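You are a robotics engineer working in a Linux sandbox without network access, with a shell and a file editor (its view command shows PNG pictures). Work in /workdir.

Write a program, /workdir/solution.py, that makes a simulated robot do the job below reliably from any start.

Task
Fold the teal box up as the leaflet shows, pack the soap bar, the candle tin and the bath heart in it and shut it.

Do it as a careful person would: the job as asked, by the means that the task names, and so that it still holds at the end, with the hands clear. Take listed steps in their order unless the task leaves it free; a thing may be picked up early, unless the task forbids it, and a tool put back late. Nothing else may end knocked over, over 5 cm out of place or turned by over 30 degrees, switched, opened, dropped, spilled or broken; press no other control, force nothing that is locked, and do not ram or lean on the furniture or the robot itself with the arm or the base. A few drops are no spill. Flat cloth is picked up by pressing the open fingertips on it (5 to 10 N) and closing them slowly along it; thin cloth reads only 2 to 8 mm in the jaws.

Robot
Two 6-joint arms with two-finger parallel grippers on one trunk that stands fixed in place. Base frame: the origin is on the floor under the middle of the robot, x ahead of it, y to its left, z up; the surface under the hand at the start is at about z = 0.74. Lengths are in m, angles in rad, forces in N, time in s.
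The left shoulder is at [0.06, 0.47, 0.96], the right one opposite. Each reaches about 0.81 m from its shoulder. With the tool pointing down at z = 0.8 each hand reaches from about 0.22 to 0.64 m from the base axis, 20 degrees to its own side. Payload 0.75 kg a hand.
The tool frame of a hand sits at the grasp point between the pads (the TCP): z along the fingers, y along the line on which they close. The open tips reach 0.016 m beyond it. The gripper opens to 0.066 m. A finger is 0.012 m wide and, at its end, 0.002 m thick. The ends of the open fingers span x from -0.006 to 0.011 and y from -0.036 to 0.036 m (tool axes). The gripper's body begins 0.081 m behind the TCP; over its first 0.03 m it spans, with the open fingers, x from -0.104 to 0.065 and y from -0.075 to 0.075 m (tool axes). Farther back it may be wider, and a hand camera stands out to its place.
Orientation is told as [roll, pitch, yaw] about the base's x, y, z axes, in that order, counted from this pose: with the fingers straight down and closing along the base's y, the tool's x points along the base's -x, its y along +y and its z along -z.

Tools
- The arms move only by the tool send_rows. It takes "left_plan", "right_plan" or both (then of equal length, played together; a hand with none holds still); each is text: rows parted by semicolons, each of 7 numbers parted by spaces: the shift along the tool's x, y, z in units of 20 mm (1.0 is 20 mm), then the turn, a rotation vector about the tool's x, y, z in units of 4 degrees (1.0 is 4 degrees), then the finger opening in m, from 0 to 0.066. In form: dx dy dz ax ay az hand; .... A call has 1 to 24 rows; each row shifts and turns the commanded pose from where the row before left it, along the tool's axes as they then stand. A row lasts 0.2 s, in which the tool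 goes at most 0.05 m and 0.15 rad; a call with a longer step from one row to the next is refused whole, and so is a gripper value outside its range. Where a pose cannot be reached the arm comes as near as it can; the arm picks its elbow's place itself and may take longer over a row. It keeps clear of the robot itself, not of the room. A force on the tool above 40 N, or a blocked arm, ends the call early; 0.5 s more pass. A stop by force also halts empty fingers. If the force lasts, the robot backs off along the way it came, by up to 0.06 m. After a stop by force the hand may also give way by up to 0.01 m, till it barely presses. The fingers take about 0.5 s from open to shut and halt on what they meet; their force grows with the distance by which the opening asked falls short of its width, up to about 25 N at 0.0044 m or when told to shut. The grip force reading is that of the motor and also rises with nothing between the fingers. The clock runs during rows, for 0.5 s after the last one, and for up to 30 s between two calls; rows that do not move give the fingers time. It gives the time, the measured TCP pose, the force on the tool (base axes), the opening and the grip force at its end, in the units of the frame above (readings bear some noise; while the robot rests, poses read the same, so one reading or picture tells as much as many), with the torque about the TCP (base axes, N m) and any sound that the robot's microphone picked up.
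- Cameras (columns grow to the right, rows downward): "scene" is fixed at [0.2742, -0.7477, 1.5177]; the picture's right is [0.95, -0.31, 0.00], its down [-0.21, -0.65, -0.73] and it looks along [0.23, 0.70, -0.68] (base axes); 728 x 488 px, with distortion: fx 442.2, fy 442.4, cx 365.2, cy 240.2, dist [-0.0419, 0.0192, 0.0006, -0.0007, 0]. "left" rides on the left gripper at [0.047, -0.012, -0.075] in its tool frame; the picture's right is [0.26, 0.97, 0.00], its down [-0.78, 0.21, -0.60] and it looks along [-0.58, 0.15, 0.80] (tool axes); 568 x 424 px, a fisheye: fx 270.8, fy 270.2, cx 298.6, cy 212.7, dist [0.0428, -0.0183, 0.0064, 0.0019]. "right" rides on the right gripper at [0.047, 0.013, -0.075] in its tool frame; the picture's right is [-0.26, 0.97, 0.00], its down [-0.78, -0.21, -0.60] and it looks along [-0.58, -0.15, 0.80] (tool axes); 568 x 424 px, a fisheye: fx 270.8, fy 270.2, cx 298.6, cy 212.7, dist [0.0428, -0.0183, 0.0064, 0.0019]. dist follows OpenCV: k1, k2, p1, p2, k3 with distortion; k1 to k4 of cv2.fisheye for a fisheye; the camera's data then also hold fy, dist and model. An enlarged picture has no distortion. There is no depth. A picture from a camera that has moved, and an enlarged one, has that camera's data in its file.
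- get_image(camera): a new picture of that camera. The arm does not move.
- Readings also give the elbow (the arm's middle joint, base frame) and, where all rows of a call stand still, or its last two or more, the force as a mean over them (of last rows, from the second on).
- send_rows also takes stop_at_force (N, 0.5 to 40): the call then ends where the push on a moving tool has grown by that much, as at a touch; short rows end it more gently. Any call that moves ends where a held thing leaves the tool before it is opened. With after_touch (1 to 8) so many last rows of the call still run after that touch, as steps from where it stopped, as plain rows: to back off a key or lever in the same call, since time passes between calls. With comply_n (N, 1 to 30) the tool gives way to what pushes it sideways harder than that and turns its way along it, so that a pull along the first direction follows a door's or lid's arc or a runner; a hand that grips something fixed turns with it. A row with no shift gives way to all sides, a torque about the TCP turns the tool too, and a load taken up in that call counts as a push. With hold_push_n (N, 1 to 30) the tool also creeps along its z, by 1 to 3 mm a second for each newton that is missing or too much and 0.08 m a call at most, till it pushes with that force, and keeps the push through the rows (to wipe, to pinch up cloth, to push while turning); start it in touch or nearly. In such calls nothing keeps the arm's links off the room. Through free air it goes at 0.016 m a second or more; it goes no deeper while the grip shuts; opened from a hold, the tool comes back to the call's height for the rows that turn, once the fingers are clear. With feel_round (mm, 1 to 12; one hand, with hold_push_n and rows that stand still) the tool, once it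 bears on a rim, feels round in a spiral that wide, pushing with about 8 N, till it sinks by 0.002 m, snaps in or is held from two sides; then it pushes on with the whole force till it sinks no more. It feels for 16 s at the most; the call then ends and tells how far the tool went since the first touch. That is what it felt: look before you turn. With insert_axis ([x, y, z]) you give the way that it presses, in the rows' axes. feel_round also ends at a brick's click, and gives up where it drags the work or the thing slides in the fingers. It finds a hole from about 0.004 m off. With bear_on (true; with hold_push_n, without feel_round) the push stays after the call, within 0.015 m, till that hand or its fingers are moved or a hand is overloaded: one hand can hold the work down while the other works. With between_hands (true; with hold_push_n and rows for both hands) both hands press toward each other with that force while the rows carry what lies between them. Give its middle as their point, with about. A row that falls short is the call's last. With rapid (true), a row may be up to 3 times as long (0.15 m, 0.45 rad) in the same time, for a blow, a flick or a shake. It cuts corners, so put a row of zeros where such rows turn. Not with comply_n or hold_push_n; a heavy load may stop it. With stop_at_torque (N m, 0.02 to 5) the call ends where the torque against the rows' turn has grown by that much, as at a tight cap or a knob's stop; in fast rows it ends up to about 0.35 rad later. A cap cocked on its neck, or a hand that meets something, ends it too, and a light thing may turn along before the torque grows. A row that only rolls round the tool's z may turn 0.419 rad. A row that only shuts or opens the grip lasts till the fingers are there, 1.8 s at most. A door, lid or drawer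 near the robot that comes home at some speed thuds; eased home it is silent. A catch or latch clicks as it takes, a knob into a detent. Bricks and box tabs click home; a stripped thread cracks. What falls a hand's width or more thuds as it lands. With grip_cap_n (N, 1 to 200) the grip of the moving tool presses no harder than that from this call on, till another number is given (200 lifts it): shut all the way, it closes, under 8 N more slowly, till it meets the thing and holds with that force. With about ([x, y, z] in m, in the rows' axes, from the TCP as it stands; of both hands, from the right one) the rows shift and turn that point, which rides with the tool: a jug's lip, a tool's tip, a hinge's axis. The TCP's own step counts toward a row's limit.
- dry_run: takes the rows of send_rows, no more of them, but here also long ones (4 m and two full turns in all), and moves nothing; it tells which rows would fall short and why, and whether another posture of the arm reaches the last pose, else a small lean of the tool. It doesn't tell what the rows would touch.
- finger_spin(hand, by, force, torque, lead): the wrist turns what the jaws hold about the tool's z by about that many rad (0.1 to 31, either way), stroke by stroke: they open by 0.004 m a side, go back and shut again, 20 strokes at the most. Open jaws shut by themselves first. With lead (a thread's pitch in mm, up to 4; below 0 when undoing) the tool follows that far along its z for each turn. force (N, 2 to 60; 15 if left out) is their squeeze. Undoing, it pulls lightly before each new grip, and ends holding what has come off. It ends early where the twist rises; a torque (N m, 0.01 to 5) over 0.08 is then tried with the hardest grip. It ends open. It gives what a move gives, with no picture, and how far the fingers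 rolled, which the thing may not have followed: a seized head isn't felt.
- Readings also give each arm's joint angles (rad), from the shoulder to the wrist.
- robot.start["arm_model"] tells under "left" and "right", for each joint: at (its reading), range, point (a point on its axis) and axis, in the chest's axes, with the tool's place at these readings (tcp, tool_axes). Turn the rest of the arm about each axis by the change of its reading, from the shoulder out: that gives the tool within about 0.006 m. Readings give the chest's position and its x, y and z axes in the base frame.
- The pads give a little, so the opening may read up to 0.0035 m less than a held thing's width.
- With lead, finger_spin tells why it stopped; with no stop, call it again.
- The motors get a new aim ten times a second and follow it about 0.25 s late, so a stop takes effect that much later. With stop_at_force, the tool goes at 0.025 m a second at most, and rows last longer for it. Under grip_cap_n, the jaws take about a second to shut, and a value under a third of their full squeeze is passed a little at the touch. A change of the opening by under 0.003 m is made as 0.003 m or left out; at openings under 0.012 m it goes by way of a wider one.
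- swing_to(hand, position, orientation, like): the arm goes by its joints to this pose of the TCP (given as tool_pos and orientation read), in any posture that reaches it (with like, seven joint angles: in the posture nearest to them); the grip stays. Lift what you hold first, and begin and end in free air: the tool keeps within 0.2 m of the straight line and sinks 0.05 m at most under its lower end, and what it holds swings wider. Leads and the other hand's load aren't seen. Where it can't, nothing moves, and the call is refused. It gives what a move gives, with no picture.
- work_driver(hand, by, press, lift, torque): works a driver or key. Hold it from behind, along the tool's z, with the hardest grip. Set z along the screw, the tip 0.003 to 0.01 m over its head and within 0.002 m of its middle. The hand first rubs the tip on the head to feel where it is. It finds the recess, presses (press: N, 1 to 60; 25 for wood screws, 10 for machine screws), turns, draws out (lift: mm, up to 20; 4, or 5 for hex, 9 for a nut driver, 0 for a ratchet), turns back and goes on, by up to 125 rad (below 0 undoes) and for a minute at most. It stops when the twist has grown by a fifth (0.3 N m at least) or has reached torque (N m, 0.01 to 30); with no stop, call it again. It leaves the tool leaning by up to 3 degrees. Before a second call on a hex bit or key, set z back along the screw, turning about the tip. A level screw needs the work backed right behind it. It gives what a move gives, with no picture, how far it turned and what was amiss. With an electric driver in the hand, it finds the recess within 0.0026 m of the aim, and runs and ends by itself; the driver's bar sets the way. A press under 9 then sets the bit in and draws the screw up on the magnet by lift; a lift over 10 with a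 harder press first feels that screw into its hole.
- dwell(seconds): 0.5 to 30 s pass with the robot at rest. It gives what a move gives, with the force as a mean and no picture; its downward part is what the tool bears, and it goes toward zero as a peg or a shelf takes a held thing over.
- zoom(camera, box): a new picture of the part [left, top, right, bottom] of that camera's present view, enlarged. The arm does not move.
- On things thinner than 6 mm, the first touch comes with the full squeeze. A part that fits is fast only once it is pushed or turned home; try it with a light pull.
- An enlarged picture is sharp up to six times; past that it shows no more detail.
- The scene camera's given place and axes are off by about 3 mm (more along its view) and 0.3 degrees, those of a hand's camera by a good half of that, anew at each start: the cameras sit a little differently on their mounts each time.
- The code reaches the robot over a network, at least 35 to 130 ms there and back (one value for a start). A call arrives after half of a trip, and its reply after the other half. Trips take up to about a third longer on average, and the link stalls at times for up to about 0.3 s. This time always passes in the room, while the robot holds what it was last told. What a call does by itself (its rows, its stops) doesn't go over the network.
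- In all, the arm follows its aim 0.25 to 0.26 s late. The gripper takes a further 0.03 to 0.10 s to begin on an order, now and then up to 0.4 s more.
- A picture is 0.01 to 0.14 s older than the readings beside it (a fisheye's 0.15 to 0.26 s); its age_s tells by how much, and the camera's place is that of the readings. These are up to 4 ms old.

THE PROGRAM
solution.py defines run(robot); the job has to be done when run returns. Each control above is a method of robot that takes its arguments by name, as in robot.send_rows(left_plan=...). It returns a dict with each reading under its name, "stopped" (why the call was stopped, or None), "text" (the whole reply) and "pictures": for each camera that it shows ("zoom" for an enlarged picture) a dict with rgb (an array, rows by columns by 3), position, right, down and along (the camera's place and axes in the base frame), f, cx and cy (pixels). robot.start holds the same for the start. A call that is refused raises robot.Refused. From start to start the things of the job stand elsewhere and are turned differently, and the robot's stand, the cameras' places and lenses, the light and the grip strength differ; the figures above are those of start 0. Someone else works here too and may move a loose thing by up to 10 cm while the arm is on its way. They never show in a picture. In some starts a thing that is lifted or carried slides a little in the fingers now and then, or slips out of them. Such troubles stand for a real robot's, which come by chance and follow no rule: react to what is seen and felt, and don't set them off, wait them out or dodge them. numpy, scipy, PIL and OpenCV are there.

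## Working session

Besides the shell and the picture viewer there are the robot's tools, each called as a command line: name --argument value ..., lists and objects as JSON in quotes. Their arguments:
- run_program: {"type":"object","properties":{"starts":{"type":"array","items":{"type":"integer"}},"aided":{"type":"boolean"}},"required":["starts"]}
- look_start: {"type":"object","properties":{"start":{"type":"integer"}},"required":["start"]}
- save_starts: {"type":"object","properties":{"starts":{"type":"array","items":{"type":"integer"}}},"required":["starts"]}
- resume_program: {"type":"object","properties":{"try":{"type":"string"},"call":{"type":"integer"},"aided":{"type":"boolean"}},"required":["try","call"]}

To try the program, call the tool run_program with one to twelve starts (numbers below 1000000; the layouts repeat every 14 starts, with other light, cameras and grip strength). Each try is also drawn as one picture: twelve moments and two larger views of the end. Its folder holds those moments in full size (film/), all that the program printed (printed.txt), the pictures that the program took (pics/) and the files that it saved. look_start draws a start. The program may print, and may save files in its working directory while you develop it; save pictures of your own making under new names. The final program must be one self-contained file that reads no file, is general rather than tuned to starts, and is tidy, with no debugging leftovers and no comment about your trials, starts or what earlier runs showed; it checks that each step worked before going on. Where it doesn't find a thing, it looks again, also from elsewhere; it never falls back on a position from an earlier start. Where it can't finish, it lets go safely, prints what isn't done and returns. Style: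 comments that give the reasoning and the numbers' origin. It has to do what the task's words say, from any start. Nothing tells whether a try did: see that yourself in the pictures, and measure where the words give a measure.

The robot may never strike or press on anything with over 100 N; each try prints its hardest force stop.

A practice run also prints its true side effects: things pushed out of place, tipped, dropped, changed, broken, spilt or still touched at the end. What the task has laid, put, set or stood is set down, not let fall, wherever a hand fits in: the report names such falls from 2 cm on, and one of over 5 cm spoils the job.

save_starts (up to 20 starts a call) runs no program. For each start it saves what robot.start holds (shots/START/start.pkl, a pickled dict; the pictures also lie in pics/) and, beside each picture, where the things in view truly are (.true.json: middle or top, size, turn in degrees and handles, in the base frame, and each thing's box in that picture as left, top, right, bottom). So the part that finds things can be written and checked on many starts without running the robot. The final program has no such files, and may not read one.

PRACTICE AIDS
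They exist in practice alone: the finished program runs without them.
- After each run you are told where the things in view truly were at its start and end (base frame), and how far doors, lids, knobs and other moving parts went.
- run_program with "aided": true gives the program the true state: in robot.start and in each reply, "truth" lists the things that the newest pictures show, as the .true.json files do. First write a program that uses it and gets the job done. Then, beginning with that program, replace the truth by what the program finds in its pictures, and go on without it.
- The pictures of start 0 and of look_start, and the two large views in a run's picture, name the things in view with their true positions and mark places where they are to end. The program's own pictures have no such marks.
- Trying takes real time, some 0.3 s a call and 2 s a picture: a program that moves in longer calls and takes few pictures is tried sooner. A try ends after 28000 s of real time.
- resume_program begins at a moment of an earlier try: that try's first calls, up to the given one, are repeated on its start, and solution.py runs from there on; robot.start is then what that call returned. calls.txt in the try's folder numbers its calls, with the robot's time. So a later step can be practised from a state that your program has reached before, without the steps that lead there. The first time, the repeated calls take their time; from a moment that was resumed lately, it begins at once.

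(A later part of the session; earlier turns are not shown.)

```bash
cd /workdir && sed -n 1,330p new/e_hands.py
```

```text
# ---------------------------------------------------------------- what the hands do

HOLD = 22                      # N on the box, enough to keep it still against a fold
GENTLE, FULL = 12, 200         # grip limits: for a single board or a gift, and none
GRIP_HEIGHT = 0.004            # of the fingertips over a gift's underside
FRONT = ('front', 'top', 'inner')


class Hands(Watcher):
    """The single operations. Each says in `expected` what it should do to the creases, for the next look to check."""

    def __init__(self, rig):
        super().__init__(rig)
        self.pried = Counter()      # tries at each panel
        self.lifted = Counter()     # since it was last swept: 1 for each pry that slipped, 3 for one that held
        self.slid = None            # goal, start and aim of the last slide

    def let_up(self, *hands):
        """Straight up from where the hands truly are, so that a push does not turn into a drag."""
        self.rig.move({hand: self.arms[hand].tool().opened(self.arms[hand].goal().gap).above(0.08) for hand in hands},
                      speed=0.2, learn=False)

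    # ------------------------------------------------------------ holding and sliding

    def holding(self, spot, R, force=HOLD, box=None):
        point = (box or self.box).at(*spot, 1.5) + UP * corner_drop(R)
        return tip_at(point, R).pushing(point, -UP * force)

    def holds(self, hand, spots):
        """Options for pressing shut fingers on one of some spots, the first being the best."""
        return [Option(dislike + 0.1 * k, [self.holding(spot, R)], (spot, R))
                for k, spot in enumerate(spots) for dislike, R in finger_ways(hand, self.box.at(*spot))]

    def slide(self, goal):
        """A fingertip on the floor and one on the lid: rubber grips card better than card grips the table."""
        start, weights = self.box.pose, np.square([1, 1, 0.12])     # the fingertips are 0.12 m from their middle
        aim = goal
        if self.slid and np.allclose(self.slid[0], goal):
            # The fingertips slip a little. Aim beyond the goal as much as the last slide fell short, within bounds.
            done, tried = start - self.slid[1], self.slid[2] - self.slid[1]
            share = np.clip(done * weights @ tried / (tried * weights @ tried + 1e-9), 0.4, 1)
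            aim = goal + np.clip((goal - start) * (1 / share - 1), [-0.025, -0.025, -0.15], [0.012, 0.025, 0.15])
        boxes = [self.box.placed(pose) for pose in np.linspace(start, aim, 5)]
        hands = self.front_hand, self.lid_hand
        spots = ([('floor', u, v) for u in (0, -40, 40) for v in (-30, 20)],
                 [('lid', u, v) for u in (0, -40, 40) for v in (200, 260)] + [('back', -65 * self.near, 120)])
        options = [[Option(x.dislike, [self.holding(*x.choice, 0, box) for box in boxes[::4]], x.choice)
                    for x in self.holds(hand, places)] for hand, places in zip(hands, spots)]
        paths = {hand: [self.holding(*choice, 8, box) for box in boxes]
                 for hand, choice in zip(hands, self.best_pair(hands[0], *options, touch=PANELS, helper_touch=PANELS))}
        self.approach({hand: path[0].above(0.07) for hand, path in paths.items()})
        self.rig.move({hand: path[0].above(0.003) for hand, path in paths.items()})
        self.rig.move({hand: path[0] for hand, path in paths.items()})
        self.box, self.slid = self.box.placed(goal), (goal.copy(), start, aim)
        # The table drags with about 2.5 N a hand, which would leave the soft arms a centimetre behind.
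        self.rig.move({hand: [pose.pushing(pose.p, 2.5 * unit(path[-1].p - path[0].p)) for pose in path[1:]]
                       for hand, path in paths.items()}, speed=0.05, rest=1)
        self.let_up(*hands)

    def shift_tray(self, goal):
        """Once the front wall is locked, it makes a handle."""
        hand, boxes = self.front_hand, [self.box.placed(pose) for pose in np.linspace(self.box.pose, goal, 3)]
        options = []
        for u, lean, flip in itertools.product((0, 45, -45), LEANS, (1, -1)):
            path = [tip_at(box.at('floor', u, -88, 33), closing(box.axes('floor')[:, 1], lean, flip), 0.04)
                    for box in boxes]
            options.append(Option(abs(lean) / 60, path, path))
        path = self.best(hand, options, touch=PANELS)
        self.approach({hand: path[0].above(0.07)})
        self.rig.move({hand: path[0]})
        self.rig.move({hand: path[0].opened(0)}, rest=4, cap=GENTLE)
        self.move_packed(boxes[-1])
        self.rig.move({hand: [pose.opened(0) for pose in path]}, speed=0.05, rest=1, learn=False)
        self.rig.move({hand: path[-1]}, rest=2, learn=False)
        self.let_up(hand)

    # ------------------------------------------------------------ flat panels

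    def pry(self, hand, name, places, roll=36):
        """Lift the edge of a flat panel, under which no finger fits.

        One finger presses on the board just inside the crease, the other closes on the panel's cut edge; rolling the
        hand about the first finger then levers the panel up, and it stays at about 15 degrees.
        """
        depth = depth_of(name) + (depth_of('inner') - 0.003 if name == 'top' else 0)     # the tabs do not count
        span = min(depth + 0.011, 0.060)
        wide, tight = min(OPEN, span + 0.008), span - 0.008
        # The outer finger has to be lower by the board's thickness, or 3 degrees. The hand's true tilt is known to
        # about a degree, so further tries vary it.
        tilt = (3, 3, 2, 3.7)[self.pried[name] % 4]

        def pose(choice, angle, height, gap, inner=0, outer=0):
            along, lean, flip = choice
            crease, out, _ = self.box.crease(name, along)
            c, s = cos_sin(angle - tilt)
            inward = -out * c - UP * s
            R = closing(inward, lean, flip)
            point = np.r_[crease[:2], TABLE + 2 * HALF + height + corner_drop(R, -inward)] + out * (depth - span)
            return tip_at(point, R, gap, -inward).pushing(point, -UP * inner).pushing(point - inward * gap, -UP * outer)

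        options = [Option(dislike, [pose(way, angle, 0, wide) for angle in (0, roll / 2, roll)], way)
                   for dislike, way in grip_ways(places, 20)]
        choice = self.best(hand, options, touch=(name, 'inner'), avoid=[self.arms[other(hand)].goal()])
        self.approach({hand: pose(choice, 0, 0.07, wide)})
        self.expected = {'top': 2, 'inner': 13} if name == 'top' else {name: 15}
        # Each short call lets the arm learn its sag, as the finger has to meet an edge only 3 mm high.
        for height in (0.006, 0.003, 0.002):
            self.rig.move({hand: pose(choice, 0, height, wide)})
        self.pried[name] += 1
        self.rig.move({hand: pose(choice, 0, 0, wide, 19, 3)}, speed=0.02)
        # The fingertip's very end grips poorly, so squeeze as hard as the friction under the other finger allows.
        self.rig.move({hand: pose(choice, 0, 0, span, 23, 3).opened(tight)}, rest=4, cap=18)
        width = self.arms[hand].width
        self.rig.move({hand: [pose(choice, x, 0, width - 0.002 * x / roll, 25).opened(tight)
                              for x in np.linspace(3, roll, 8)]}, spin=0.25, rest=2)
        # Jaws that have closed in have slipped off the edge. That leaves a few degrees, from which a second go holds.
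        self.lifted[name] += 1 if self.arms[hand].width < width - 0.0055 else 3
        width = self.arms[hand].width
        release = [pose(choice, roll, 0, width, 8).opened(tight), pose(choice, roll, 0.002, width + 0.003, 3),
                   pose(choice, roll, 0.02, wide), pose(choice, roll, 0.07, wide)]
        self.rig.move({hand: release}, speed=0.2, learn=False)

    def sweeping(self, name, choice, angles):
        """The pad of the outer finger behind a panel at each of these angles, the jaws open."""
        along, lean, flip = choice
        crease, out, up = self.box.crease(name, along)
        R, depth, path = closing(out, lean, flip, -up), depth_of(name), []
        for angle in angles:
            c, s = cos_sin(angle)
            radial, behind = out * c + up * s, out * s - up * c
            if angle < 90:      # the panel's edge rides on the pad
                edge = crease + radial * depth + behind * HALF
                point = edge - up * min(0.013 - 0.004 * angle / 90, edge[2] - TABLE - 0.002 - corner_drop(R))
            else:               # the fingertip rides on the panel
                point = crease + radial * (depth - 0.009) + behind * HALF - up * corner_drop(R) * c
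            # Towards the end a side wall needs more force, as it carries its ears down on to the blank.
            force = np.interp(angle, [110, 142, 158], [5, 11, 20]) if 'side' in name else 5
            # At first it is friction that lifts the edge, for which the pad has to press on it.
            path.append(tip_at(point, R, OPEN, -out)
                        .pushing(point, -behind * force - out * np.interp(angle, [20, 50], [5, 0])))
        return path

    def sweep(self, name, places, spots, peak, rest):
        """Fold a pried panel over to `peak`, from where it springs back to about `rest`."""
        hand, helper, start = self.lid_hand, self.front_hand, self.box[name] if self.box[name] > 40 else 13
        crease, out, _ = self.box.crease(name)
        options = [Option(dislike, self.sweeping(name, way, [5, 70, 110, peak]), way)
                   for dislike, way in grip_ways(places, 60)]
        choice, held = self.best_pair(hand, options, self.holds(helper, spots), self.box.folded({name: 90}), (name,))
        path, hold = self.sweeping(name, choice, np.r_[start:peak - 5:12, peak]), self.holding(*held)
        first = path[0].slack().moved(out * 0.008)
        self.approach({hand: first.above(0.06), helper: hold.above(0.07)})
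        self.expected, self.lifted[name] = {name: rest}, 0
        self.rig.move({hand: first, helper: hold.above(0.003)})
        self.rig.move({hand: first, helper: hold})
        # A wing has to stay just past square, or it lands on the side wall; a second's hold sees to that.
        self.rig.move({hand: path}, speed=0.06, rest=6 if 'wing' in name else 2)
        if 'side' in name:
            self.expected.update({end + name[-1]: -40 for end in ('front ear', 'back ear')})
            # The ears resist, so go by the angle that the finger has truly reached.
            for more in range(3, 19, 3):
                offset, force = self.arms[hand].tip(-out) - crease, np.linalg.norm(self.arms[hand].force)
                if np.degrees(np.arctan2(offset[2], offset @ out)) > peak + 6 or force > 28:
                    break
                self.rig.move({hand: self.sweeping(name, choice, [peak + more])}, speed=0.03, rest=1)
            self.rig.wait(4)     # held for a while, a crease keeps about 8 degrees more
        back = [pose.slack() for pose in self.sweeping(name, choice, [peak - 15, 120, 100, 80])]
        clear = back[-1].moved(out * 0.012)
        self.rig.move({hand: back + [clear, clear.above(0.04)]}, learn=False)
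        self.let_up(helper)

    def fold_ear(self, name):
        """Shut fingers circle the ear's crease, while the other hand pinches the side wall and presses it down."""
        hand = self.front_hand if 'front' in name else self.lid_hand
        helper, side, end = other(hand), 'side' + name[-1], -1 if 'front' in name else 1
        crease, out, inward = self.box.folded({side: 90}).crease(name)
        start, peak = self.box[name] - 35, 160 if self.box[name] > 55 else 149

        def arc(R, angles):
            path = []
            for angle in angles:
                c, s = cos_sin(angle)
                point = crease + UP * 0.02 + 0.042 * (out * c + inward * s)
                force = (inward * c - out * s) * 6 * np.clip(angle / 70, 0, 1)
                path.append(Pose(point - R[:, 0] * TIP_X, R).pushing(point, force))
            return path

        def brace(along, lean, flip):
            point, across, _ = self.box.crease(side, along)
            R = closing(across, lean, flip)
            point = point + UP * (HALF + corner_drop(R))
            return tip_at(point, R).pushing(point, -UP * HOLD)

        options = [Option(dislike, arc(R, np.linspace(start, peak, 5)), R)
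                   for dislike, R in finger_ways(hand, crease, (0, 10, 20, 30))]
        braces = [(abs(lean) / 80 + 0.15 * k, brace(-end * along, lean, flip))
                  for k, along in enumerate((10, 30, 50)) for lean in LEANS for flip in (1, -1)]
        R, hold = self.best_pair(hand, options, [Option(dislike, [x.opened(0.034)], x) for dislike, x in braces],
                                 None, (name, side), (side,))
        path, astride = arc(R, np.linspace(start, peak, 14)), hold.opened(0.034).above(0.004)
        self.approach({hand: path[0].above(0.04), helper: astride.above(0.07)})
        self.expected = {name: 92}
        self.rig.move({hand: path[0], helper: astride})
        self.rig.move({helper: hold.above(0.003)}, rest=2, cap=15)
        self.rig.move({helper: hold})
        self.rig.move({hand: path}, speed=0.07, rest=4)
        back = [pose.slack() for pose in arc(R, (peak - 24, 95, 60))]
        self.rig.move({hand: back + [back[-1].above(0.05)]}, speed=0.12, learn=False)
        self.rig.move({helper: astride}, learn=False, cap=FULL)
        self.let_up(helper)

    # ------------------------------------------------------------ the double front wall

    def ploughing(self, choice, steps, slope=35):
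        """The outer finger, sloped like a wedge, at (mm out from the front crease, mm high, push)."""
        along, _, flip = choice
        crease, out, _ = self.box.crease('front', along)
        c, s = cos_sin(slope)
        inward = -out * c + UP * s
        R = closing(inward, 0, flip)
        points = [(crease + out * far / 1000 + UP * (high / 1000 - HALF + corner_drop(R, inward)), push)
                  for far, high, push in steps]
        return [tip_at(point, R, OPEN, inward).pushing(point, -out * push) for point, push in points]

    def rolling(self, choice, angles):
        """The inner finger turns the inner wall over by these angles, while the outer one backs the front wall."""
        along, lean, flip = choice
        crease, out, _ = self.box.crease('front', along)
        path = []
        for angle in angles:
            turned = max(angle, 20)
            (c, s), (c2, s2) = cos_sin(turned), cos_sin(turned / 2)
            # Of two creases only 7 mm apart the weaker would take the whole fold. Pushed close by them, the first
            # has much the longer lever, and folds until it meets the ears; then the second follows.
            lever = np.interp(angle, [30, 120, 150, 180], [0.010, 0.018, 0.034, 0.044])
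            point = (crease + UP * depth_of('front') + depth_of('top') * (UP * c2 - out * s2)
                     + lever * (UP * c - out * s) + HALF * (out * c + UP * s))
            # The raised wall has sprung back by half, so the finger starts well outside.
            point += (out * 0.08 - UP * 0.014) * (turned - angle) / 20
            c, s = cos_sin(np.interp(angle, [60, 90, 120, 150], [52, 35, 15, 0]))
            inward = -out * c + UP * s
            gap = 0.036 if angle <= 60 else ((crease - point) @ out + HALF) / c
            pose = tip_at(point, closing(inward, lean * np.clip((angle - 75) / 75, 0, 1), flip), gap, -inward)
            push = np.interp(angle, [20, 60, 90, 120, 150, 180], [0, 6, 13, 13, 8, 6])
            path.append(pose.opened(gap - np.interp(angle, [100, 150], [0, 0.003]))
                        .pushing(point, -UP * push - out * 5 * (angle > 0)))
        return path

    @staticmethod
    def across(ridge, R, force=0):
        """Leaning fingers laid over the top of a wall."""
        return tip_at(ridge + unit(R[:, 2] * [1, 1, 0]) * 0.011, R).pushing(ridge, -UP * force)

    def roll_front(self):
        """Raise the front wall, roll its inner half over the ears and press the tabs into their slots."""
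        hand, helper = self.front_hand, self.lid_hand
        out, along = self.box.crease('front')[1], 45 * self.near
        done, chain = self.box.folded(dict.fromkeys(FRONT, 90)), FRONT + ('front earL', 'front earR')
        plough = [(119, 1, 0), (101, 1, 2), (97, 12, 3), (89, 24, 4), (45, 27, 6), (20, 36, 8), (1.5, 42, 9)]

        def whole(choice):
            return self.ploughing(choice, plough[::2]) + self.rolling(choice, [0, 60, 120, 180])

        options = [Option(self.cost(hand, Option(abs(lean) / 100, whole((along, lean, flip)), None), done, chain),
                          self.rolling((along, lean, flip), [180]), (along, lean, flip))
                   for lean in range(-30, 31, 5) for flip in (1, -1)]
        ridges = [self.box.at('floor', -u * self.near, -88, 55) for u in (45, 65)]
        pressers = [Option(dislike, [self.across(ridge, R)], (ridge, R))
                    for ridge in ridges for dislike, R in flat_ways(out, [0])]
        choice, presser = self.best_pair(hand, options, pressers, done, chain, chain + ('sideL', 'sideR'))
        spots = [('floor', along, v) for v in (40, 55, 20)]
        hold = self.holding(*self.best(helper, self.holds(helper, spots), done, avoid=whole(choice)))
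        parts = [self.rolling(choice, angles) for angles in ((0, 20, 40, 60), (75, 90), (105, 120), (135, 150))]
        flat = self.box['front'] < 25
        if self.box['top'] + self.box['inner'] > 70:
            # A roll that has not locked hangs half open over the ears: raise it from behind, and go on from there.
            parts[:2] = [self.ploughing(choice, [(75, 25, 0), (25, 30, 4), (1.5, 38, 6)], 52)]
        first = self.ploughing(choice, plough)[0] if flat else parts[0][0]
        self.approach({hand: first.above(0.06), helper: hold.above(0.07)})
        self.expected, self.lifted['top'] = {'front': 90, 'top': 85, 'inner': 95}, 0
        self.rig.move({hand: first, helper: hold.above(0.003)})
        self.rig.move({hand: first, helper: hold})
        if flat:
            self.rig.move({hand: self.ploughing(choice, plough)}, speed=0.08, rest=3)
            back = self.ploughing(choice, [(25, 40, 0), (60, 50, 0), (100, 75, 0), (140, 75, 0)])
            self.rig.move({hand: back + [parts[0][0].moved(out * 0.01 + UP * 0.03), parts[0][0]]}, learn=False, rest=2)
        self.rig.clicks = 0
        for part in parts:
            self.rig.move({hand: part}, speed=0.05, rest=2, cap=FULL)
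        self.seat_tabs(self.rolling(choice, [180])[0].slack(), *presser)

    def seat_tabs(self, pose, ridge, R):
        """Pinch the two walls together, low down, so that the tabs slide over the floor and click into their slots."""
        hand, helper = self.front_hand, self.lid_hand
        crease, out, _ = self.box.crease('front')

        def pinch(gap, pull, inward=0.):
            pinching = pose.moved(-out * inward).opened(gap).pushing(pose.p, -UP * pull)
            self.rig.move({hand: pinching}, rest=5, learn=False)

        pinch(0.028, 4, inward=0.009)
        for _ in range(3):
            pinch(0, 0)
            if self.arms[hand].width < 0.01:     # three boards are 9 mm thick
                break
            pinch(self.arms[hand].width + 0.004, -4)
        self.let_up(helper)
        if not self.rig.clicks:
            # The squeeze carries the tabs just past their slots, so press on the wall's top.
            self.box = self.box.folded(self.expected)
            ridge = ridge + out * ((self.arms[hand].tip() - crease) @ out + 0.0033)
            over = self.across(ridge, R)
            self.travel({helper: over.moved(UP * 0.025 - out * 0.05)})
            self.rig.move({helper: [over.moved(UP * 0.012 - out * 0.02), over.above(0.008)]})
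            # That may pin the tabs to the floor. Easing off lets them creep back, and a pinch drives them over again.
            rising = np.linspace(0, 1, 8)
            strokes = (rising, 0.0135), (1 - rising, 0.0135), (rising, 0)
            for force, (shares, gap) in itertools.product((14, 24), strokes):
                if not self.rig.clicks:
                    self.rig.move({helper: [self.across(ridge, R, force * x) for x in shares]}, rest=2, learn=False)
                    pinch(gap, 0)
            self.let_up(helper)
        # Wide open, as a wall that springs back would wedge itself between the fingers.
        self.rig.move({hand: pose.moved(out * 0.012 + UP * 0.004).opened(OPEN)}, rest=3, cap=FULL, learn=False)
        self.let_up(hand)

    def clamping(self, force, box):
        """The front hand's fingers laid over the front wall from outside."""
        inward, ridge = -self.box.crease('front')[1], self.box.at('floor', 0, -88, 54)
        poses = [(dislike, self.across(ridge, R, force)) for dislike, R in flat_ways(inward, (0, 45, -45, 90, -90))]
```

```bash
cd /workdir && sed -n 330,612p new/e_hands.py
```

```text
        poses = [(dislike, self.across(ridge, R, force)) for dislike, R in flat_ways(inward, (0, 45, -45, 90, -90))]
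        return self.best(self.front_hand, [Option(dislike, [pose], pose) for dislike, pose in poses], box, FRONT)

    def press_wall(self):
        """For tabs that stand in their slots without a click: from outside, a finger bears right over them."""
        hand, clamp = self.front_hand, self.clamping(26, self.box)
        self.approach({hand: clamp.above(0.06)})
        self.expected = {'front': 90, 'top': 90, 'inner': 90}
        self.rig.move({hand: clamp.above(0.009)})
        self.rig.move({hand: [clamp.slack().towards(clamp, share) for share in np.linspace(0, 1, 8)]}, rest=3)
        self.let_up(hand)

    # ------------------------------------------------------------ back wall and lid

    def lift_lid(self):
        """Pinch the flap and swing the lid up once, so that it stays high enough for a finger to get under it."""
        hand, helper = self.lid_hand, self.front_hand

        def swing(choice, totals, gap):
            # The back wall's crease takes two thirds of the swing.
            boxes = [self.box.folded(back=0.65 * total, lid=0.35 * total) for total in totals]
            axes = [closing(box.axes('flap')[:, 2], *choice, -box.axes('flap')[:, 1]) for box in boxes]
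            return [tip_at(box.at('flap', 0, 337), R, gap) for box, R in zip(boxes, axes)]

        start, peak = self.box.lid_angle, 60
        options = [Option(abs(lean) / 60, swing((lean, flip), (start, peak / 2, peak), 0.03), (lean, flip))
                   for lean in LEANS for flip in (1, -1)]
        choice, held = self.best_pair(hand, options, self.holds(helper, [('floor', 0, v) for v in (20, 0, -20)]),
                                      None, ('flap',))
        first, hold = swing(choice, [start], 0.03)[0], self.holding(*held)
        self.approach({hand: first.moved(-first.R[:, 2] * 0.05), helper: hold.above(0.08)})
        self.expected = {'back': 12, 'lid': 0}
        self.rig.move({hand: first, helper: hold.above(0.003)})
        self.rig.move({hand: first, helper: hold})
        self.rig.move({hand: first.opened(0)}, rest=5, cap=GENTLE)
        self.rig.move({hand: swing(choice, np.linspace(start + 5, peak, 8), 0)}, rest=4, learn=False)
        self.rig.move({hand: swing(choice, np.linspace(peak - 8, 20, 5), 0)}, learn=False)
        last = swing(choice, [20], 0.04)[0]
        self.rig.move({hand: last}, rest=3, cap=FULL, learn=False)
        self.rig.move({hand: last.moved(-last.R[:, 2] * 0.05)}, learn=False)
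        self.let_up(helper)

    def behind_lid(self, choice, steps, force=2):
        """A fingertip on the outside of the back wall or the lid, at each (back wall's angle, lid's angle, v)."""
        path = []
        for back, lid, v in steps:
            box, name = self.box.folded(back=back, lid=lid), 'lid' if v > 142.6 else 'back'
            normal, lean = box.axes(name)[:, 2], np.interp(back + lid, [110, 180], [58, 40])
            R = pointing(choice[0], lean, choice[1])
            point = box.at(name, 0, v, -1.5) - normal * 0.0052 * abs(normal @ R[:, 0])
            path.append(tip_at(point, R).pushing(point, normal * force))
        return path

    @staticmethod
    def rising(start, end):
        """Steps between two angles of the lid to the table: the back wall rises first, then the lid tips over."""
        totals = np.linspace(start, end, 12)
        backs = np.interp(totals, [0, 55, 110], [0, 36, 90])
        # Under a low lid the hand fits only at its end; later the finger slides in, to make room for the other.
        return list(zip(backs, totals - backs, np.interp(totals, [112, 145], [298, 215])))

    def push_lid(self, steps, rolls):
        """Push back wall and lid through these steps, with the other hand clamping the front wall."""
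        hand, helper = self.lid_hand, self.front_hand
        ahead = self.box.crease('front')[1]
        ways = [(aside, (compass(ahead) + aside, roll)) for aside in range(-30, 31, 15) for roll in rolls]
        choice = self.best(hand, [Option(abs(aside) / 100, self.behind_lid(way, steps), way) for aside, way in ways],
                           Box(self.box.pose))
        path, clamp = self.behind_lid(choice, steps), self.clamping(18, self.box.folded(back=90, lid=62))
        away = path[0].moved(-ahead * 0.06)
        self.approach({hand: away.above(0.06 if away.p[2] < TABLE + 0.1 else 0), helper: clamp.above(0.06)})
        self.expected = {'back': 36, 'lid': 7}
        self.rig.move({hand: away, helper: clamp.above(0.006)})
        self.rig.move({helper: clamp}, rest=1)
        for first in range(0, len(path), 3):
            self.rig.move({hand: path[first:first + 3]})
            if self.arms[hand].lag() > 0.018:
                raise Trouble('something is in the way of the lid')
        return choice, clamp

    def raise_back(self):
        choice, _ = self.push_lid(self.rising(self.box.lid_angle - 5, 112), (0, 90, -90))
        self.rig.wait(4)
        back = self.behind_lid(choice, self.rising(105, 45), 0)
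        self.rig.move({self.lid_hand: back + [back[-1].moved(self.box.axes('floor')[:, 1] * 0.05)]}, learn=False)
        self.let_up(self.front_hand)

    def astride(self, flip, lid, flap, depth, gap=0.052):
        """One fingertip on the lid, the other on the flap, `depth` mm from its crease."""
        box = self.box.folded(back=90, lid=lid, flap=flap)
        on_flap, along_lid = box.at('flap', 0, 315.6 + depth, -1.5), -box.axes('lid')[:, 1]
        to_lid = box.at('lid', 0, 315.6, -1.5) - on_flap
        to_lid -= along_lid * (to_lid @ along_lid)
        line = unit(to_lid + along_lid * np.sqrt(gap ** 2 - to_lid @ to_lid))
        push = box.axes('flap')[:, 2] * 3 * (flap > 80)
        return tip_at(on_flap, closing(line, 0, flip), gap, line).pushing(on_flap, push)

    def shut(self):
        """Bring the lid down and tuck the flap in, which then holds it by springing against the front wall.

        The flap clears that wall only when bent past 100 degrees. Pushing it so would open the back wall, so the lid
        hand backs that while the other takes the lid's front corner between its jaws.
        """
        hand, helper = self.lid_hand, self.front_hand
        ahead, flap = self.box.crease('front')[1], self.box['flap']
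        steps = [(62, flap - 25, 33, 0.062), (68, flap - 10, 33, 0.056), (70, flap, 33), (70, max(85, flap), 33),
                 (71, 106, 32), (75, 106, 28), (80, 104, 22)]
        pushes, lid = self.rising(self.box.lid_angle - 5, 150), self.box['lid']
        if lid > 28:
            # A lid that has been down before would put its wings on the ears, unless the back wall is pushed up first.
            pushes = [(back, lid, 135) for back in np.linspace(self.box['back'] - 12, 90, 6)]
            pushes += np.linspace((90, lid, 148), (90, 60, 215), 6).tolist()
        choice, clamp = self.push_lid(pushes, (90, -90))
        self.box = self.box.folded(back=90, lid=58)
        self.expected = {'back': 88, 'lid': 92, 'flap': 88}
        self.rig.move({helper: [clamp.above(0.012), clamp.moved(UP * 0.04 + ahead * 0.07)]}, learn=False)
        flip = self.best(helper, [Option(0, [self.astride(flip, *step) for step in steps], flip) for flip in (1, -1)],
                         touch=PANELS)
        path = [self.astride(flip, *step) for step in steps]
        self.travel({helper: path[0].above(0.035)})
        self.rig.move({helper: path[0]}, speed=0.05)
        backstop = self.behind_lid(choice, [(90, 52, 130)])[0]
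        self.rig.move({hand: [self.arms[hand].goal().moved(UP * 0.015 - ahead * 0.02),
                              backstop.moved(UP * 0.045 - ahead * 0.03), backstop.moved(-ahead * 0.015)]}, learn=False)
        self.rig.move({hand: backstop}, speed=0.04, rest=1)
        for part in (path[1:3], path[3:5], path[5:6], path[6:]):
            self.rig.move({helper: part}, speed=0.04, rest=3)
        self.press_home(np.sign(path[0].R[:, 1] @ -ahead))
        self.rig.move({hand: backstop.moved(-ahead * 0.03)}, learn=False)

    def level(self, flip, height=0., force=0):
        """With one fingertip on the front wall's top, the other cannot press the lid in deeper than level."""
        ahead, wall = self.box.crease('front')[1], self.box.at('floor', 0, -87, 53)
        pose = tip_at(wall + UP * height, closing(-ahead, 0, flip), 0.052, -ahead)
        return pose.pushing(wall - ahead * 0.052, -UP * force)

    def press_home(self, flip=None):
        """Press the lid level, and hold it there while its creases settle."""
        hand = self.front_hand
        if flip is None:
            flip = self.best(hand, [Option(0, [self.level(flip)], flip) for flip in (1, -1)], touch=PANELS)
            self.approach({hand: self.level(flip, 0.07)})
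            self.rig.move({hand: self.level(flip, 0.035)})
        self.expected = {'back': 88, 'lid': 92, 'flap': 88}
        self.rig.move({hand: self.level(flip, 0.005, 4)}, speed=0.04, rest=3)
        if self.arms[hand].lag() < 0.015:     # or else something is in the way, which more force would only crush
            self.rig.move({hand: self.level(flip, 0, 15)}, speed=0.04, rest=3)
            self.rig.wait(12)
        self.box = self.box.folded(self.expected)
        # A lid that does not hold springs up, so the hand leaves it away from the hinge.
        tool, ahead = self.arms[hand].tool(), self.box.crease('front')[1]
        self.rig.move({hand: [tool.above(0.025), tool.moved((UP + ahead) * 0.07)]}, speed=0.15, learn=False)

    # ------------------------------------------------------------ the gifts

    def plan_carry(self, name, found, place, line, hands=HANDS):
        """Cost, hand and poses to take a gift and to put it at a place, there closing along `line` if one is given."""
        gift, plans = GIFTS[name], []

        def grip(point, along, lean, flip, gap):
            R = closing(along, lean, flip)
            return tip_at(point + UP * (GRIP_HEIGHT + corner_drop(R)), R, gap)

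        hands = [hand for hand in hands if found.point[1] * SIGN[hand] > -0.1] or hands
        for hand, taken, lean, flip in itertools.product(hands, found.lines, range(-24, 25, 8), (1, -1)):
            for laid in [taken] if line is None else [line, -line]:
                take = grip(found.point, taken, lean, flip, OPEN)
                put = grip(place, laid, lean, flip, gift.width + 0.008)
                # Once over the gift, the hand had better not turn round.
                dislike = abs(lean) / 60 + 0.3 * take.apart(self.arms[hand].goal())[1] * self.hovers(hand, found.point)
                plans.append((self.cost(hand, Option(dislike, [take, put], None), touch=(name,),
                                        avoid=[self.arms[other(hand)].goal()]), hand, take, put))
        return min(plans, key=lambda plan: plan[0])

    def hovers(self, hand, point):
        return np.linalg.norm(self.arms[hand].goal().p - point) < 0.17

    def sight(self, hand, name, pose):
        """Look at a gift from over a pose. Gives the view, and whether the gift lay where it was believed to."""
        self.travel({hand: pose.opened(OPEN).above(TABLE + 0.11 - pose.p[2])})
        view, believed = self.picture(hand), self.gifts.pop(name).point
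        seen = find_gift(view, name, believed)
        if seen is None:
            raise Trouble(f'the {name} is not where it was')
        self.gifts[name] = seen
        return view, np.linalg.norm(seen.point - believed) < 0.015

    def better_spot(self, name, place, line, cost):
        """A spot close by to which a gift can be slid, and from which it is much easier to carry; or None."""
        found, half = self.gifts[name], GIFTS[name].width / 2
        for far in (0.04, 0.07, 0.1):
            ways = [found.point + far * np.r_[cos_sin(angle), 0] for angle in range(0, 360, 30)]
            plans = [(self.plan_carry(name, found._replace(point=spot), place, line)[0], spot) for spot in ways
                     if self.is_free(name, spot, half - GIFTS[name].radius)
                     and self.from_gifts((spot + found.point) / 2, (name,)) > half]
            lowest, spot = min(plans, key=lambda plan: plan[0], default=(cost, None))
            if lowest < min(cost - 1, 1 + 20 * far):
                return spot
        return None

    def drag(self, name, spot):
        """Slide a gift with a fingertip on its top, which reaches further than jaws that have to be square to it."""
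        hand = 'left' if self.gifts[name].point[1] > 0 else 'right'

        def path(R):
            tops = np.linspace(self.gifts[name].point, spot, 4) + UP * (GIFTS[name].height + corner_drop(R))
            return [tip_at(top, R).pushing(top, -UP * 5) for top in tops]

        # Close by the base plate the fingers have to lean back towards the robot.
        ways = finger_ways(hand, spot, range(-30, 51, 10))
        R = self.best(hand, [Option(dislike, path(R)[::3], R) for dislike, R in ways], touch=(name,))
        if self.sight(hand, name, path(R)[0])[1]:
            self.rig.move({hand: path(R)[0].above(0.03)}, rest=2)
            self.rig.move({hand: path(R)[0].above(0.003)})
            self.rig.move({hand: path(R)[:1] + path(R)}, speed=0.04, rest=1)
            self.let_up(hand)
            self.gifts[name] = self.gifts[name]._replace(point=spot)

    def grips(self, hand, name):
        return self.arms[hand].width > 0.7 * GIFTS[name].width and self.arms[hand].squeeze > 3

    def carry(self, name, place, line=None):
        cost, hand, take, put = self.plan_carry(name, self.gifts[name], place, line)
        spot = self.better_spot(name, place, line, cost) if cost > 1.8 else None
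        if spot is not None:
            return self.drag(name, spot)
        arm = self.arms[hand]
        for _ in range(4):
            view, still = self.sight(hand, name, take)
            if line is not None:
                self.check_box(view, 0.014)
            cost, _, take, put = self.plan_carry(name, self.gifts[name], place, line, [hand])
            if still:
                break
        self.travel({hand: take.above(0.07)})
        self.rig.move({hand: take.above(0.033)})
        # Only a little way at first, so that a finger that lands on the gift does not press hard.
        for height, allowed in ((GIFTS[name].height - 0.013, 0.005), (0, 0.008)):
            self.rig.move({hand: take.above(height)}, speed=0.06, learn=False)
            if arm.tool().p[2] > take.p[2] + height + allowed:
                raise Trouble(f'a finger came down on the {name}')
        self.rig.move({hand: take.opened(0)}, rest=6, cap=GENTLE, learn=False)
        if not self.grips(hand, name):
            raise Trouble(f'the jaws missed the {name}')
        del self.gifts[name]
        try:
            self.set_down(hand, name, put, line is not None)
        except Trouble:
            if self.grips(hand, name):
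                self.set_down(hand, name, take, False)
            raise
        # The picture has the last word, as a gift may have slid in the fingers.
        self.gifts[name] = find_gift(self.picture(hand), name, place) or Find(place, [put.R[:, 1]], 1.)

    def set_down(self, hand, name, put, check_box):
        """Bring the held gift to a pose, just over the height of the walls, lower it until it stands and let go."""
        def check():
            if not self.grips(hand, name):
                raise Trouble(f'the {name} slipped out of the fingers')

        arm, put = self.arms[hand], put.opened(0)
        self.rig.move({hand: arm.goal().above(max(0, put.p[2] + 0.075 - arm.goal().p[2]))}, learn=False, carrying=True)
        check()
        self.travel({hand: put.above(0.075)}, GIFTS[name].radius)
        check()
        if check_box:
            view = self.picture(hand)
            view.hide(arm.tip(), GIFTS[name])
            self.check_box(view, 0.014)
            # The gift may have slid in the fingers, so look for it as if it stood on the table.
            foot = np.r_[arm.tip()[:2], TABLE]
            view.camera = view.camera.above(TABLE + GRIP_HEIGHT + corner_drop(put.R) - arm.tip()[2])
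            seen = find_gift(view, name, foot)
            if seen and np.linalg.norm(seen.point - foot) < 0.025:
                put = put.moved((foot - seen.point) / 2)     # half, since a gift that has only tipped looks shifted too
                self.rig.move({hand: put.above(0.07)}, carrying=True)
        self.rig.move({hand: put.above(0.01)}, carrying=True)
        self.rig.move({hand: put.above(0.001)}, speed=0.03, rest=1, learn=False, carrying=True)
        check()
        self.rig.move({hand: put.opened(arm.width + 0.008)}, rest=2, cap=FULL, learn=False)
        self.let_up(hand)
```

```bash
cd /workdir && cat new/a_geometry.py new/b_motion.py
```

```text
"""Fold the teal mailer box, pack the soap bar, the candle tin and the bath heart in it, and shut it.

The flat blank first serves as a target to calibrate the arms and the cameras. From then on a loop looks at the box,
fits a model of its hinged panels to the pictures and does the first step that is still missing, so that every step is
checked, and done again if it did not take. Card springs back, so each crease is folded well past its final angle
while the other hand holds the box.

Lengths are in m and forces in N, but places on the blank are in mm; angles of creases and leans are in degrees.
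"""
import itertools
import re
from collections import Counter
from functools import partial
from typing import NamedTuple

import cv2
import numpy as np
from scipy.ndimage import binary_fill_holes
from scipy.optimize import least_squares
from scipy.spatial.distance import cdist
from scipy.spatial.transform import Rotation

HANDS = ('left', 'right')
SIGN = {'left': 1, 'right': -1}      # the side of y on which each arm stands
TABLE = 0.74
OPEN = 0.066
TIP = 0.016                          # the finger ends lie this far beyond the TCP ...
TIP_X = 0.0035                       # ... and their middle this far along the tool's x
UP = np.array([0., 0., 1.])
HANGING = np.diag([-1., 1., -1.])    # the tool's axes at orientation (0, 0, 0)


class Trouble(Exception):
    """A step went wrong; the hands back off and the box is looked at again."""


class Stuck(Exception):
    """The job cannot go on."""


# ---------------------------------------------------------------- poses

def turn(vector):
    """Rotation matrix of a rotation vector."""
    return cv2.Rodrigues(np.array(vector, float))[0]


def turn_of(matrix):
    return Rotation.from_matrix(matrix).as_rotvec()


def unit(vector):
    return vector / np.linalg.norm(vector)


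def wrap(angle):
    return (angle + np.pi) % (2 * np.pi) - np.pi


def cos_sin(degrees):
    return np.cos(np.radians(degrees)), np.sin(np.radians(degrees))


def compass(vector):
    return np.degrees(np.arctan2(vector[1], vector[0]))


def other(hand):
    return HANDS[1 - HANDS.index(hand)]


class Pose(NamedTuple):
    """A goal for a hand: TCP, tool axes, finger opening, and the force and torque that it is to exert there."""
    p: np.ndarray
    R: np.ndarray
    gap: float = 0.
    load: np.ndarray = np.zeros(6)

    def moved(self, shift):
        """Shifted, and without load."""
        return Pose(self.p + shift, self.R, self.gap)

    def above(self, height):
        return self.moved(UP * height)

    def slack(self):
        return self.above(0)

    def opened(self, gap):
        return self._replace(gap=gap)

    def pushing(self, point, force):
        return self._replace(load=self.load + np.r_[force, np.cross(point - self.p, force)])

    def towards(self, goal, part):
        return Pose(self.p + part * (goal.p - self.p), self.R @ turn(part * turn_of(self.R.T @ goal.R)),
                    self.gap + part * (goal.gap - self.gap), self.load + part * (goal.load - self.load))

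    def apart(self, goal):
        """Distance and angle to another pose."""
        return np.linalg.norm(goal.p - self.p), np.linalg.norm(turn_of(self.R.T @ goal.R))


def pointing(heading, lean, roll=0.):
    """Tool axes with the fingers leaning from straight down towards a compass heading."""
    return turn(UP * np.radians(heading)) @ turn([0, -np.radians(lean), 0]) @ HANGING @ turn(UP * np.radians(roll))


def closing(line, lean=0., flip=1, down=-UP):
    """Tool axes that close along a line; the fingers point `down` as far as they can, then lean about that line."""
    y = unit(line) * flip
    z = turn(unit(line) * np.radians(lean)) @ unit(down - y * (y @ down))
    return np.c_[np.cross(y, z), y, z]


def tip_at(point, R, gap=0., pad=None):
    """Pose with the middle of the finger ends at a point; with `pad`, the end of the finger that faces that way."""
    offset = R @ [TIP_X, 0, TIP]
    if pad is not None:
        offset = offset - R[:, 1] * np.sign(R[:, 1] @ pad) * gap / 2
    return Pose(point - offset, R, gap)


def corner_drop(R, pad=None):
    """How far the lowest corner of a leaning finger end (about 10 by 2 mm) lies under the point placed by tip_at."""
    across = abs(R[2, 1]) if pad is None else max(0, R[2, 1] * np.sign(R[:, 1] @ pad))
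    return 0.0052 * abs(R[2, 0]) + 0.0017 * across


# ---------------------------------------------------------------- the box

HALF = 0.0015     # half the thickness of the board


class Panel(NamedTuple):
    parent: str
    crease: np.ndarray     # a point on the crease that joins it to its parent
    axis: np.ndarray       # it folds up about this direction
    outline: np.ndarray


def blank_panels():
    """The die-cut blank, measured in enlarged pictures: u across (+u is side 'R'), v from the front to the lid."""
    def mirrored(points):
        return [(-u, v) for u, v in points[::-1]]

    def add(name, parent, crease, outward, points):
        panels[name] = Panel(parent, np.r_[crease, 0] / 1000, np.cross(np.r_[outward, 0], UP),
                             np.c_[points, np.zeros(len(points))] / 1000)

    panels = {}
    for name, parent, v, half in (
            ('floor', None, 0, [(86.5, -91.5), (86.5, 91.5)]),
            ('front', 'floor', -91.5, [(87.5, -142.6), (87.5, -91.5)]),
            ('top', 'front', -142.6, [(83.5, -149.3), (83.5, -142.6)]),
            ('inner', 'top', -149.3,
             [(29.5, -197.3), (32, -200.3), (62, -200.3), (64.8, -197.3), (80.2, -197.3), (83.3, -149.3)]),
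            ('back', 'floor', 91.5, [(86.3, 91.5), (86.3, 142.6)]),
            ('lid', 'back', 142.6, [(81.9, 142.6), (81.9, 315.6)]),
            ('flap', 'lid', 315.6, [(76.5, 315.6), (64.8, 357.6)])):
        add(name, parent, (0, v), (0, np.sign(v)), half + mirrored(half))
    for sign, side, arrange in ((1, 'R', list), (-1, 'L', mirrored)):
        add('side' + side, 'floor', (86.5 * sign, 0), (sign, 0),
            arrange([(86.5, -88.3), (136.8, -88.3), (136.8, 88.3), (86.5, 88.3)]))
        add('front ear' + side, 'side' + side, (112 * sign, -88.3), (0, -1),
            arrange([(89.7, -146.8), (124.9, -146.8), (134.8, -127.3), (134.8, -88.3), (89.7, -88.3)]))
        add('back ear' + side, 'side' + side, (112 * sign, 88.3), (0, 1),
            arrange([(89.7, 88.3), (134.8, 88.3), (134.8, 126), (124.9, 146), (89.7, 146)]))
        add('wing' + side, 'lid', (81.9 * sign, 229), (sign, 0),
            arrange([(81.9, 148.3), (90.3, 150.6), (98.8, 156.3), (107.3, 165.7), (115.8, 179), (124.2, 195.4),
                     (124.2, 291.2), (81.9, 308)]))
    return panels


PANELS = blank_panels()
PANEL_LOW = np.array([panel.outline.min(0) for panel in PANELS.values()])
PANEL_HIGH = np.array([panel.outline.max(0) for panel in PANELS.values()])


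class Box:
    """The floor's place on the table (x, y, yaw in rad) and the creases' angles (0 flat, 90 folded)."""

    def __init__(self, pose, angles=()):
        self.pose = np.array(pose, float)
        self.angles = {**dict.fromkeys(PANELS, 0.), **dict(angles)}
        self.frames = {'floor': (np.r_[self.pose[:2], TABLE + HALF], turn(UP * self.pose[2]))}
        for name, panel in PANELS.items():
            if panel.parent:
                origin, R = self.frames[panel.parent]
                fold = turn(panel.axis * np.radians(self.angles[name]))
                self.frames[name] = origin + R @ (panel.crease - fold @ panel.crease), R @ fold

    def __getitem__(self, name):
        return self.angles[name]

    def folded(self, angles=(), **more):
        return Box(self.pose, {**self.angles, **dict(angles), **more})

    def placed(self, pose):
        return Box(pose, self.angles)

    def at(self, name, u, v, w=0.):
        """The point of a panel that lies at (u, v) on the flat blank, w mm towards the inside from mid-board."""
        origin, R = self.frames[name]
        return origin + R @ [u, v, w] / 1000

    def axes(self, name):
        return self.frames[name][1]

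    @property
    def lid_angle(self):
        """Between the lid and the table."""
        return self['back'] + self['lid']

    def local(self, point):
        """(u, v) in mm of a point over the table."""
        return ((np.r_[point[:2], 0] - self.frames['floor'][0]) @ self.axes('floor'))[:2] * 1000

    def crease(self, name, along=0.):
        """A point `along` mm on a panel's crease, and there the parent's outward direction and inner normal."""
        panel = PANELS[name]
        origin, R = self.frames[panel.parent]
        return origin + R @ (panel.crease + np.abs(panel.axis) * along / 1000), R @ np.cross(UP, panel.axis), R[:, 2]

    def corners(self):
        return np.vstack([origin + PANELS[name].outline @ R.T for name, (origin, R) in self.frames.items()])

    def distance(self, points, leave_out=()):
        """From each point to the nearest panel, taken as its bounding rectangle."""
        nearest = np.full(points.shape[:-1], 1.)
        for (name, (origin, R)), low, high in zip(self.frames.items(), PANEL_LOW, PANEL_HIGH):
            if name not in leave_out:
                local = (points - origin) @ R
                nearest = np.minimum(nearest, np.linalg.norm(local - np.clip(local, low, high), axis=-1))
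        return nearest


def depth_of(name):
    """From a panel's crease to its far edge."""
    panel = PANELS[name]
    return ((panel.outline - panel.crease) @ np.cross(UP, panel.axis)).max()


def rim_pieces(length):
    """The outlines in pieces: start, end, outward direction, panel number, and whether the piece is a cut edge."""
    pieces = []
    for number, (name, panel) in enumerate(PANELS.items()):
        creases = [p for p in PANELS.values() if p.parent == name or (p is panel and p.parent)]
        for a, b in zip(panel.outline, np.roll(panel.outline, -1, 0)):
            cut = not any(np.abs(np.cross([a - p.crease, b - p.crease], p.axis)).max() < 1e-4 for p in creases)
            points = np.linspace(a, b, int(np.linalg.norm(b - a) / length) + 2)
            pieces += [(p, q, np.cross(unit(b - a), UP), number, cut) for p, q in zip(points, points[1:])]
    return [np.array(column) for column in zip(*pieces)]


# ---------------------------------------------------------------- the arms

JOINTS = [0, 1, 3, 4, 5, 6]     # the third of the seven joint readings never moves
# Measured on the arms: how far each joint stops short of its aim by friction, and its stiffness in N m / rad.
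FRICTION = np.radians([0.30, 0.55, 0.50, 0.20, 0.15, 0.30])
STIFFNESS = np.array([78., 240, 245, 42, 75, 20])


class Chain:
    """Kinematics of one arm, from robot.start['arm_model']."""

    def __init__(self, start, hand):
        model, axes, chest = start['arm_model'][hand], np.array(start['chest axes']), np.array(start['chest position'])
        self.zero, self.limits = np.array(model['at'])[JOINTS], np.array(model['range'])[JOINTS]
        self.points = np.array(model['point'])[JOINTS] @ axes + chest
        self.axes = np.array([unit(axis) for axis in np.array(model['axis'])[JOINTS] @ axes])
        left, _, right = np.linalg.svd((np.array(model['tool_axes']) @ axes).T)
        self.tool = Pose(np.array(model['tcp']) @ axes + chest, left @ right)

    def forward(self, q):
        """The tool's pose and its Jacobian."""
        R, shift, points, axes = np.eye(3), np.zeros(3), [], []
        for point, axis, angle in zip(self.points, self.axes, q - self.zero):
            points.append(R @ point + shift)
            axes.append(R @ axis)
            step = turn(axis * angle)
            shift, R = shift + R @ (point - step @ point), R @ step
        pose = Pose(R @ self.tool.p + shift, R @ self.tool.R)
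        return pose, np.vstack([np.cross(axes, pose.p - points).T, np.transpose(axes)])

    def pose(self, q):
        return self.forward(q)[0]

    def inverse(self, goal, q, rounds=30):
        """Joint angles near q for a pose, and what is left of the error (a radian counts as the hand's 0.2 m)."""
        for _ in range(rounds):
            pose, J = self.forward(q)
            error = np.r_[goal.p - pose.p, 0.2 * turn_of(goal.R @ pose.R.T)]
            if np.linalg.norm(error) < 2e-5:
                break
            J[3:] *= 0.2
            step = np.linalg.solve(J.T @ J + 1e-5 * np.eye(6), J.T @ error)
            q = np.clip(q + step * min(1, 0.4 / np.abs(step).max()), *self.limits.T)
        return q, np.linalg.norm(error)


class Row(NamedTuple):
    command: Pose          # what the robot is told, in the frame of its own readings
    aim: np.ndarray        # the joint readings that this should lead to
    sense: np.ndarray      # the way each joint last turned
    load: np.ndarray


class Arm:
    """One arm's readings, and what is known of how they differ from the truth."""

    def __init__(self, start, hand):
        self.hand, self.chain = hand, Chain(start, hand)
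        self.offset = np.zeros(6)     # true joint angles minus their readings
        self.mount = np.zeros(6)      # shift and turn of the camera on the hand
        self.sag = np.zeros(6)        # how far the joints have lately come to rest short of their command
        self.read(start)
        self.halt(OPEN)

    def read(self, reply):
        def get(name):
            return np.array(reply[f'{self.hand}_{name}'], float)
        self.reading = Pose(get('tool_pos'), Rotation.from_euler('xyz', get('orientation')).as_matrix() @ HANGING)
        # The pose is told more finely than the joint angles, so it is used to refine them.
        self.q = self.chain.inverse(self.reading, get('joint angles')[JOINTS], 4)[0]
        self.width, self.squeeze, self.force = float(get('gripper_width')), get('gripper_force'), get('contact_force')

    def halt(self, gap):
        """After a stop the robot's command is where the hand stands."""
        self.row = Row(self.reading.opened(gap), self.q, np.zeros(6), np.zeros(6))

    def tool(self):
        """Where the hand truly is."""
        return self.chain.pose(self.q + self.offset).opened(self.width)

    def goal(self):
        """Where it was last sent."""
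        return self.chain.pose(self.row.aim + self.offset)._replace(gap=self.row.command.gap, load=self.row.load)

    def lag(self):
        """How far the hand has stayed behind its goal, against the way that it pushes."""
        return (self.goal().p - self.tool().p) @ unit(self.row.load[:3])

    def tip(self, pad=None):
        tool = self.tool()
        return tool.p - tip_at(np.zeros(3), tool.R, tool.gap, pad).p

    def rows(self, poses):
        """Commands that lead the soft joints by their sag, by their friction and by what the wanted push bends."""
        aim, sense, rows = self.row.aim, self.row.sense, []
        resting = aim if self.row.load.any() else self.q
        for pose in poses:
            true, error = self.chain.inverse(pose, aim + self.offset)
            if error > 0.004:
                raise Trouble(f'the {self.hand} hand cannot reach its goal')
            aim = true - self.offset
            moving = np.abs(aim - resting) > 0.0006
            sense, resting = np.where(moving, np.sign(aim - resting), sense), np.where(moving, aim, resting)
            lead = self.sag + FRICTION * sense + self.chain.forward(true)[1].T @ pose.load / STIFFNESS
            rows.append(Row(self.chain.pose(aim + lead).opened(np.clip(pose.gap, 0, OPEN)), aim, sense, pose.load))
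        return rows

    def plan_text(self, rows):
        lines = []
        for a, b in zip([self.row] + rows, rows):
            a, b = a.command, b.command
            numbers = np.r_[a.R.T @ (b.p - a.p) / 0.02, np.degrees(turn_of(a.R.T @ b.R)) / 4, b.gap]
            lines.append(' '.join(f'{x:.5f}' for x in numbers))
        return '; '.join(lines)


def pieces_needed(pairs, metres, radians):
    """Into how many steps the longest of some moves has to be cut; a push grows by 6 N a step at most."""
    sizes = [max(np.r_[np.divide(a.apart(b), (metres, radians)), np.linalg.norm(b.load[:3] - a.load[:3]) / 6])
             for a, b in pairs]
    return max(1, int(np.ceil(max(sizes))))


class Rig:
    """The robot, addressed in the true base frame."""

    def __init__(self, robot):
        self.robot = robot
        self.arms = {hand: Arm(robot.start, hand) for hand in HANDS}
        self.scene_error = np.zeros(6)
        self.clicks = 0

    def call(self, tool, **arguments):
        try:
            reply = getattr(self.robot, tool)(**arguments)
        except self.robot.Refused as refusal:
            raise Trouble(f'{tool} was refused: {refusal}') from refusal
        self.clicks += sum(line.count('click') for line in reply['text'].split('\n') if line.startswith('heard'))
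        if tool != 'get_image':
            for arm in self.arms.values():
                arm.read(reply)
        return reply

    def wait(self, seconds):
        self.call('dwell', seconds=seconds)

    def move(self, paths, speed=0.1, spin=0.55, rest=0, learn=True, cap=None, carrying=False):
        """Play a pose or a list of poses for each hand, together, then `rest` rows that stand still.

        A hand that is left out keeps its push. With `learn`, hands that end free and unloaded update their sag.
        """
        paths = {**{hand: arm.goal() for hand, arm in self.arms.items() if arm.row.load.any()}, **paths}
        paths = {hand: [path] if isinstance(path, Pose) else path for hand, path in paths.items()}
        poses = {hand: [self.arms[hand].goal()] for hand in paths}
        for leg in range(max(map(len, paths.values()))):
            ends = {hand: (poses[hand][-1], path[min(leg, len(path) - 1)]) for hand, path in paths.items()}
            count = pieces_needed(ends.values(), speed * 0.2, spin * 0.2)
            for hand, (a, b) in ends.items():
                poses[hand] += [a.towards(b, (k + 1) / count) for k in range(count)]
        arms = [self.arms[hand] for hand in paths]
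        todo = list(zip(*(arm.rows(poses[arm.hand][1:] + poses[arm.hand][-1:] * rest) for arm in arms)))
        while todo:
            before = [arm.q for arm in arms]
            todo = self.send(arms, todo, cap, carrying)
        for arm, q in zip(arms, before):
            if learn and not arm.row.load.any():
                # A joint that hardly moved may just be stuck in its friction, so its error counts less.
                gain = np.where(np.abs(arm.q - q) > 0.002, 0.6, 0.4)
                arm.sag = np.clip(arm.sag + gain * (arm.row.aim - arm.q), -0.03, 0.03)

    def send(self, arms, todo, cap, carrying):
        """Send as many of the rows as one call takes; gives back the others."""
        split, last = [], [arm.row for arm in arms]
        for rows in todo:
            # The lead jumps where a joint turns round, which may take a row over its limits of 0.05 m and 0.15 rad.
            count = pieces_needed([(a.command, b.command) for a, b in zip(last, rows)], 0.048, 0.145)
            split += [[b._replace(command=a.command.towards(b.command, (k + 1) / count).opened(b.command.gap))
                       for a, b in zip(last, rows)] for k in range(count)]
            last = rows
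        size = int(np.ceil(len(split) / np.ceil(len(split) / 24)))
        plans = {f'{arm.hand}_plan': arm.plan_text(list(rows)) for arm, rows in zip(arms, zip(*split[:size]))}
        reply = self.call('send_rows', **plans, **({'grip_cap_n': cap} if cap else {}))
        for arm, row in zip(arms, split[size - 1]):
            arm.row = row
        stop = reply['stopped'] or ('a pose is out of reach' if 'out of reach' in reply['text'] else None)
        if not stop:
            return split[size:]
        where = re.search(r'row (\d+)', stop)
        if 'left the tool' in stop and where and not carrying:
            # Card that slides off a finger stops the call like a lost load; go on from that row.
            for arm in self.arms.values():
                arm.row = arm.row._replace(command=arm.reading.opened(arm.row.command.gap))
            return split[min(int(where.group(1)), size - 1):]
        for arm in self.arms.values():
            arm.halt(arm.row.command.gap if carrying else arm.width)
        raise Trouble(stop)

    def picture(self, name):
        picture = self.call('get_image', camera=name)['pictures'][name]
        return View(name, picture, self.arms.get(name)).posed(self)
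```

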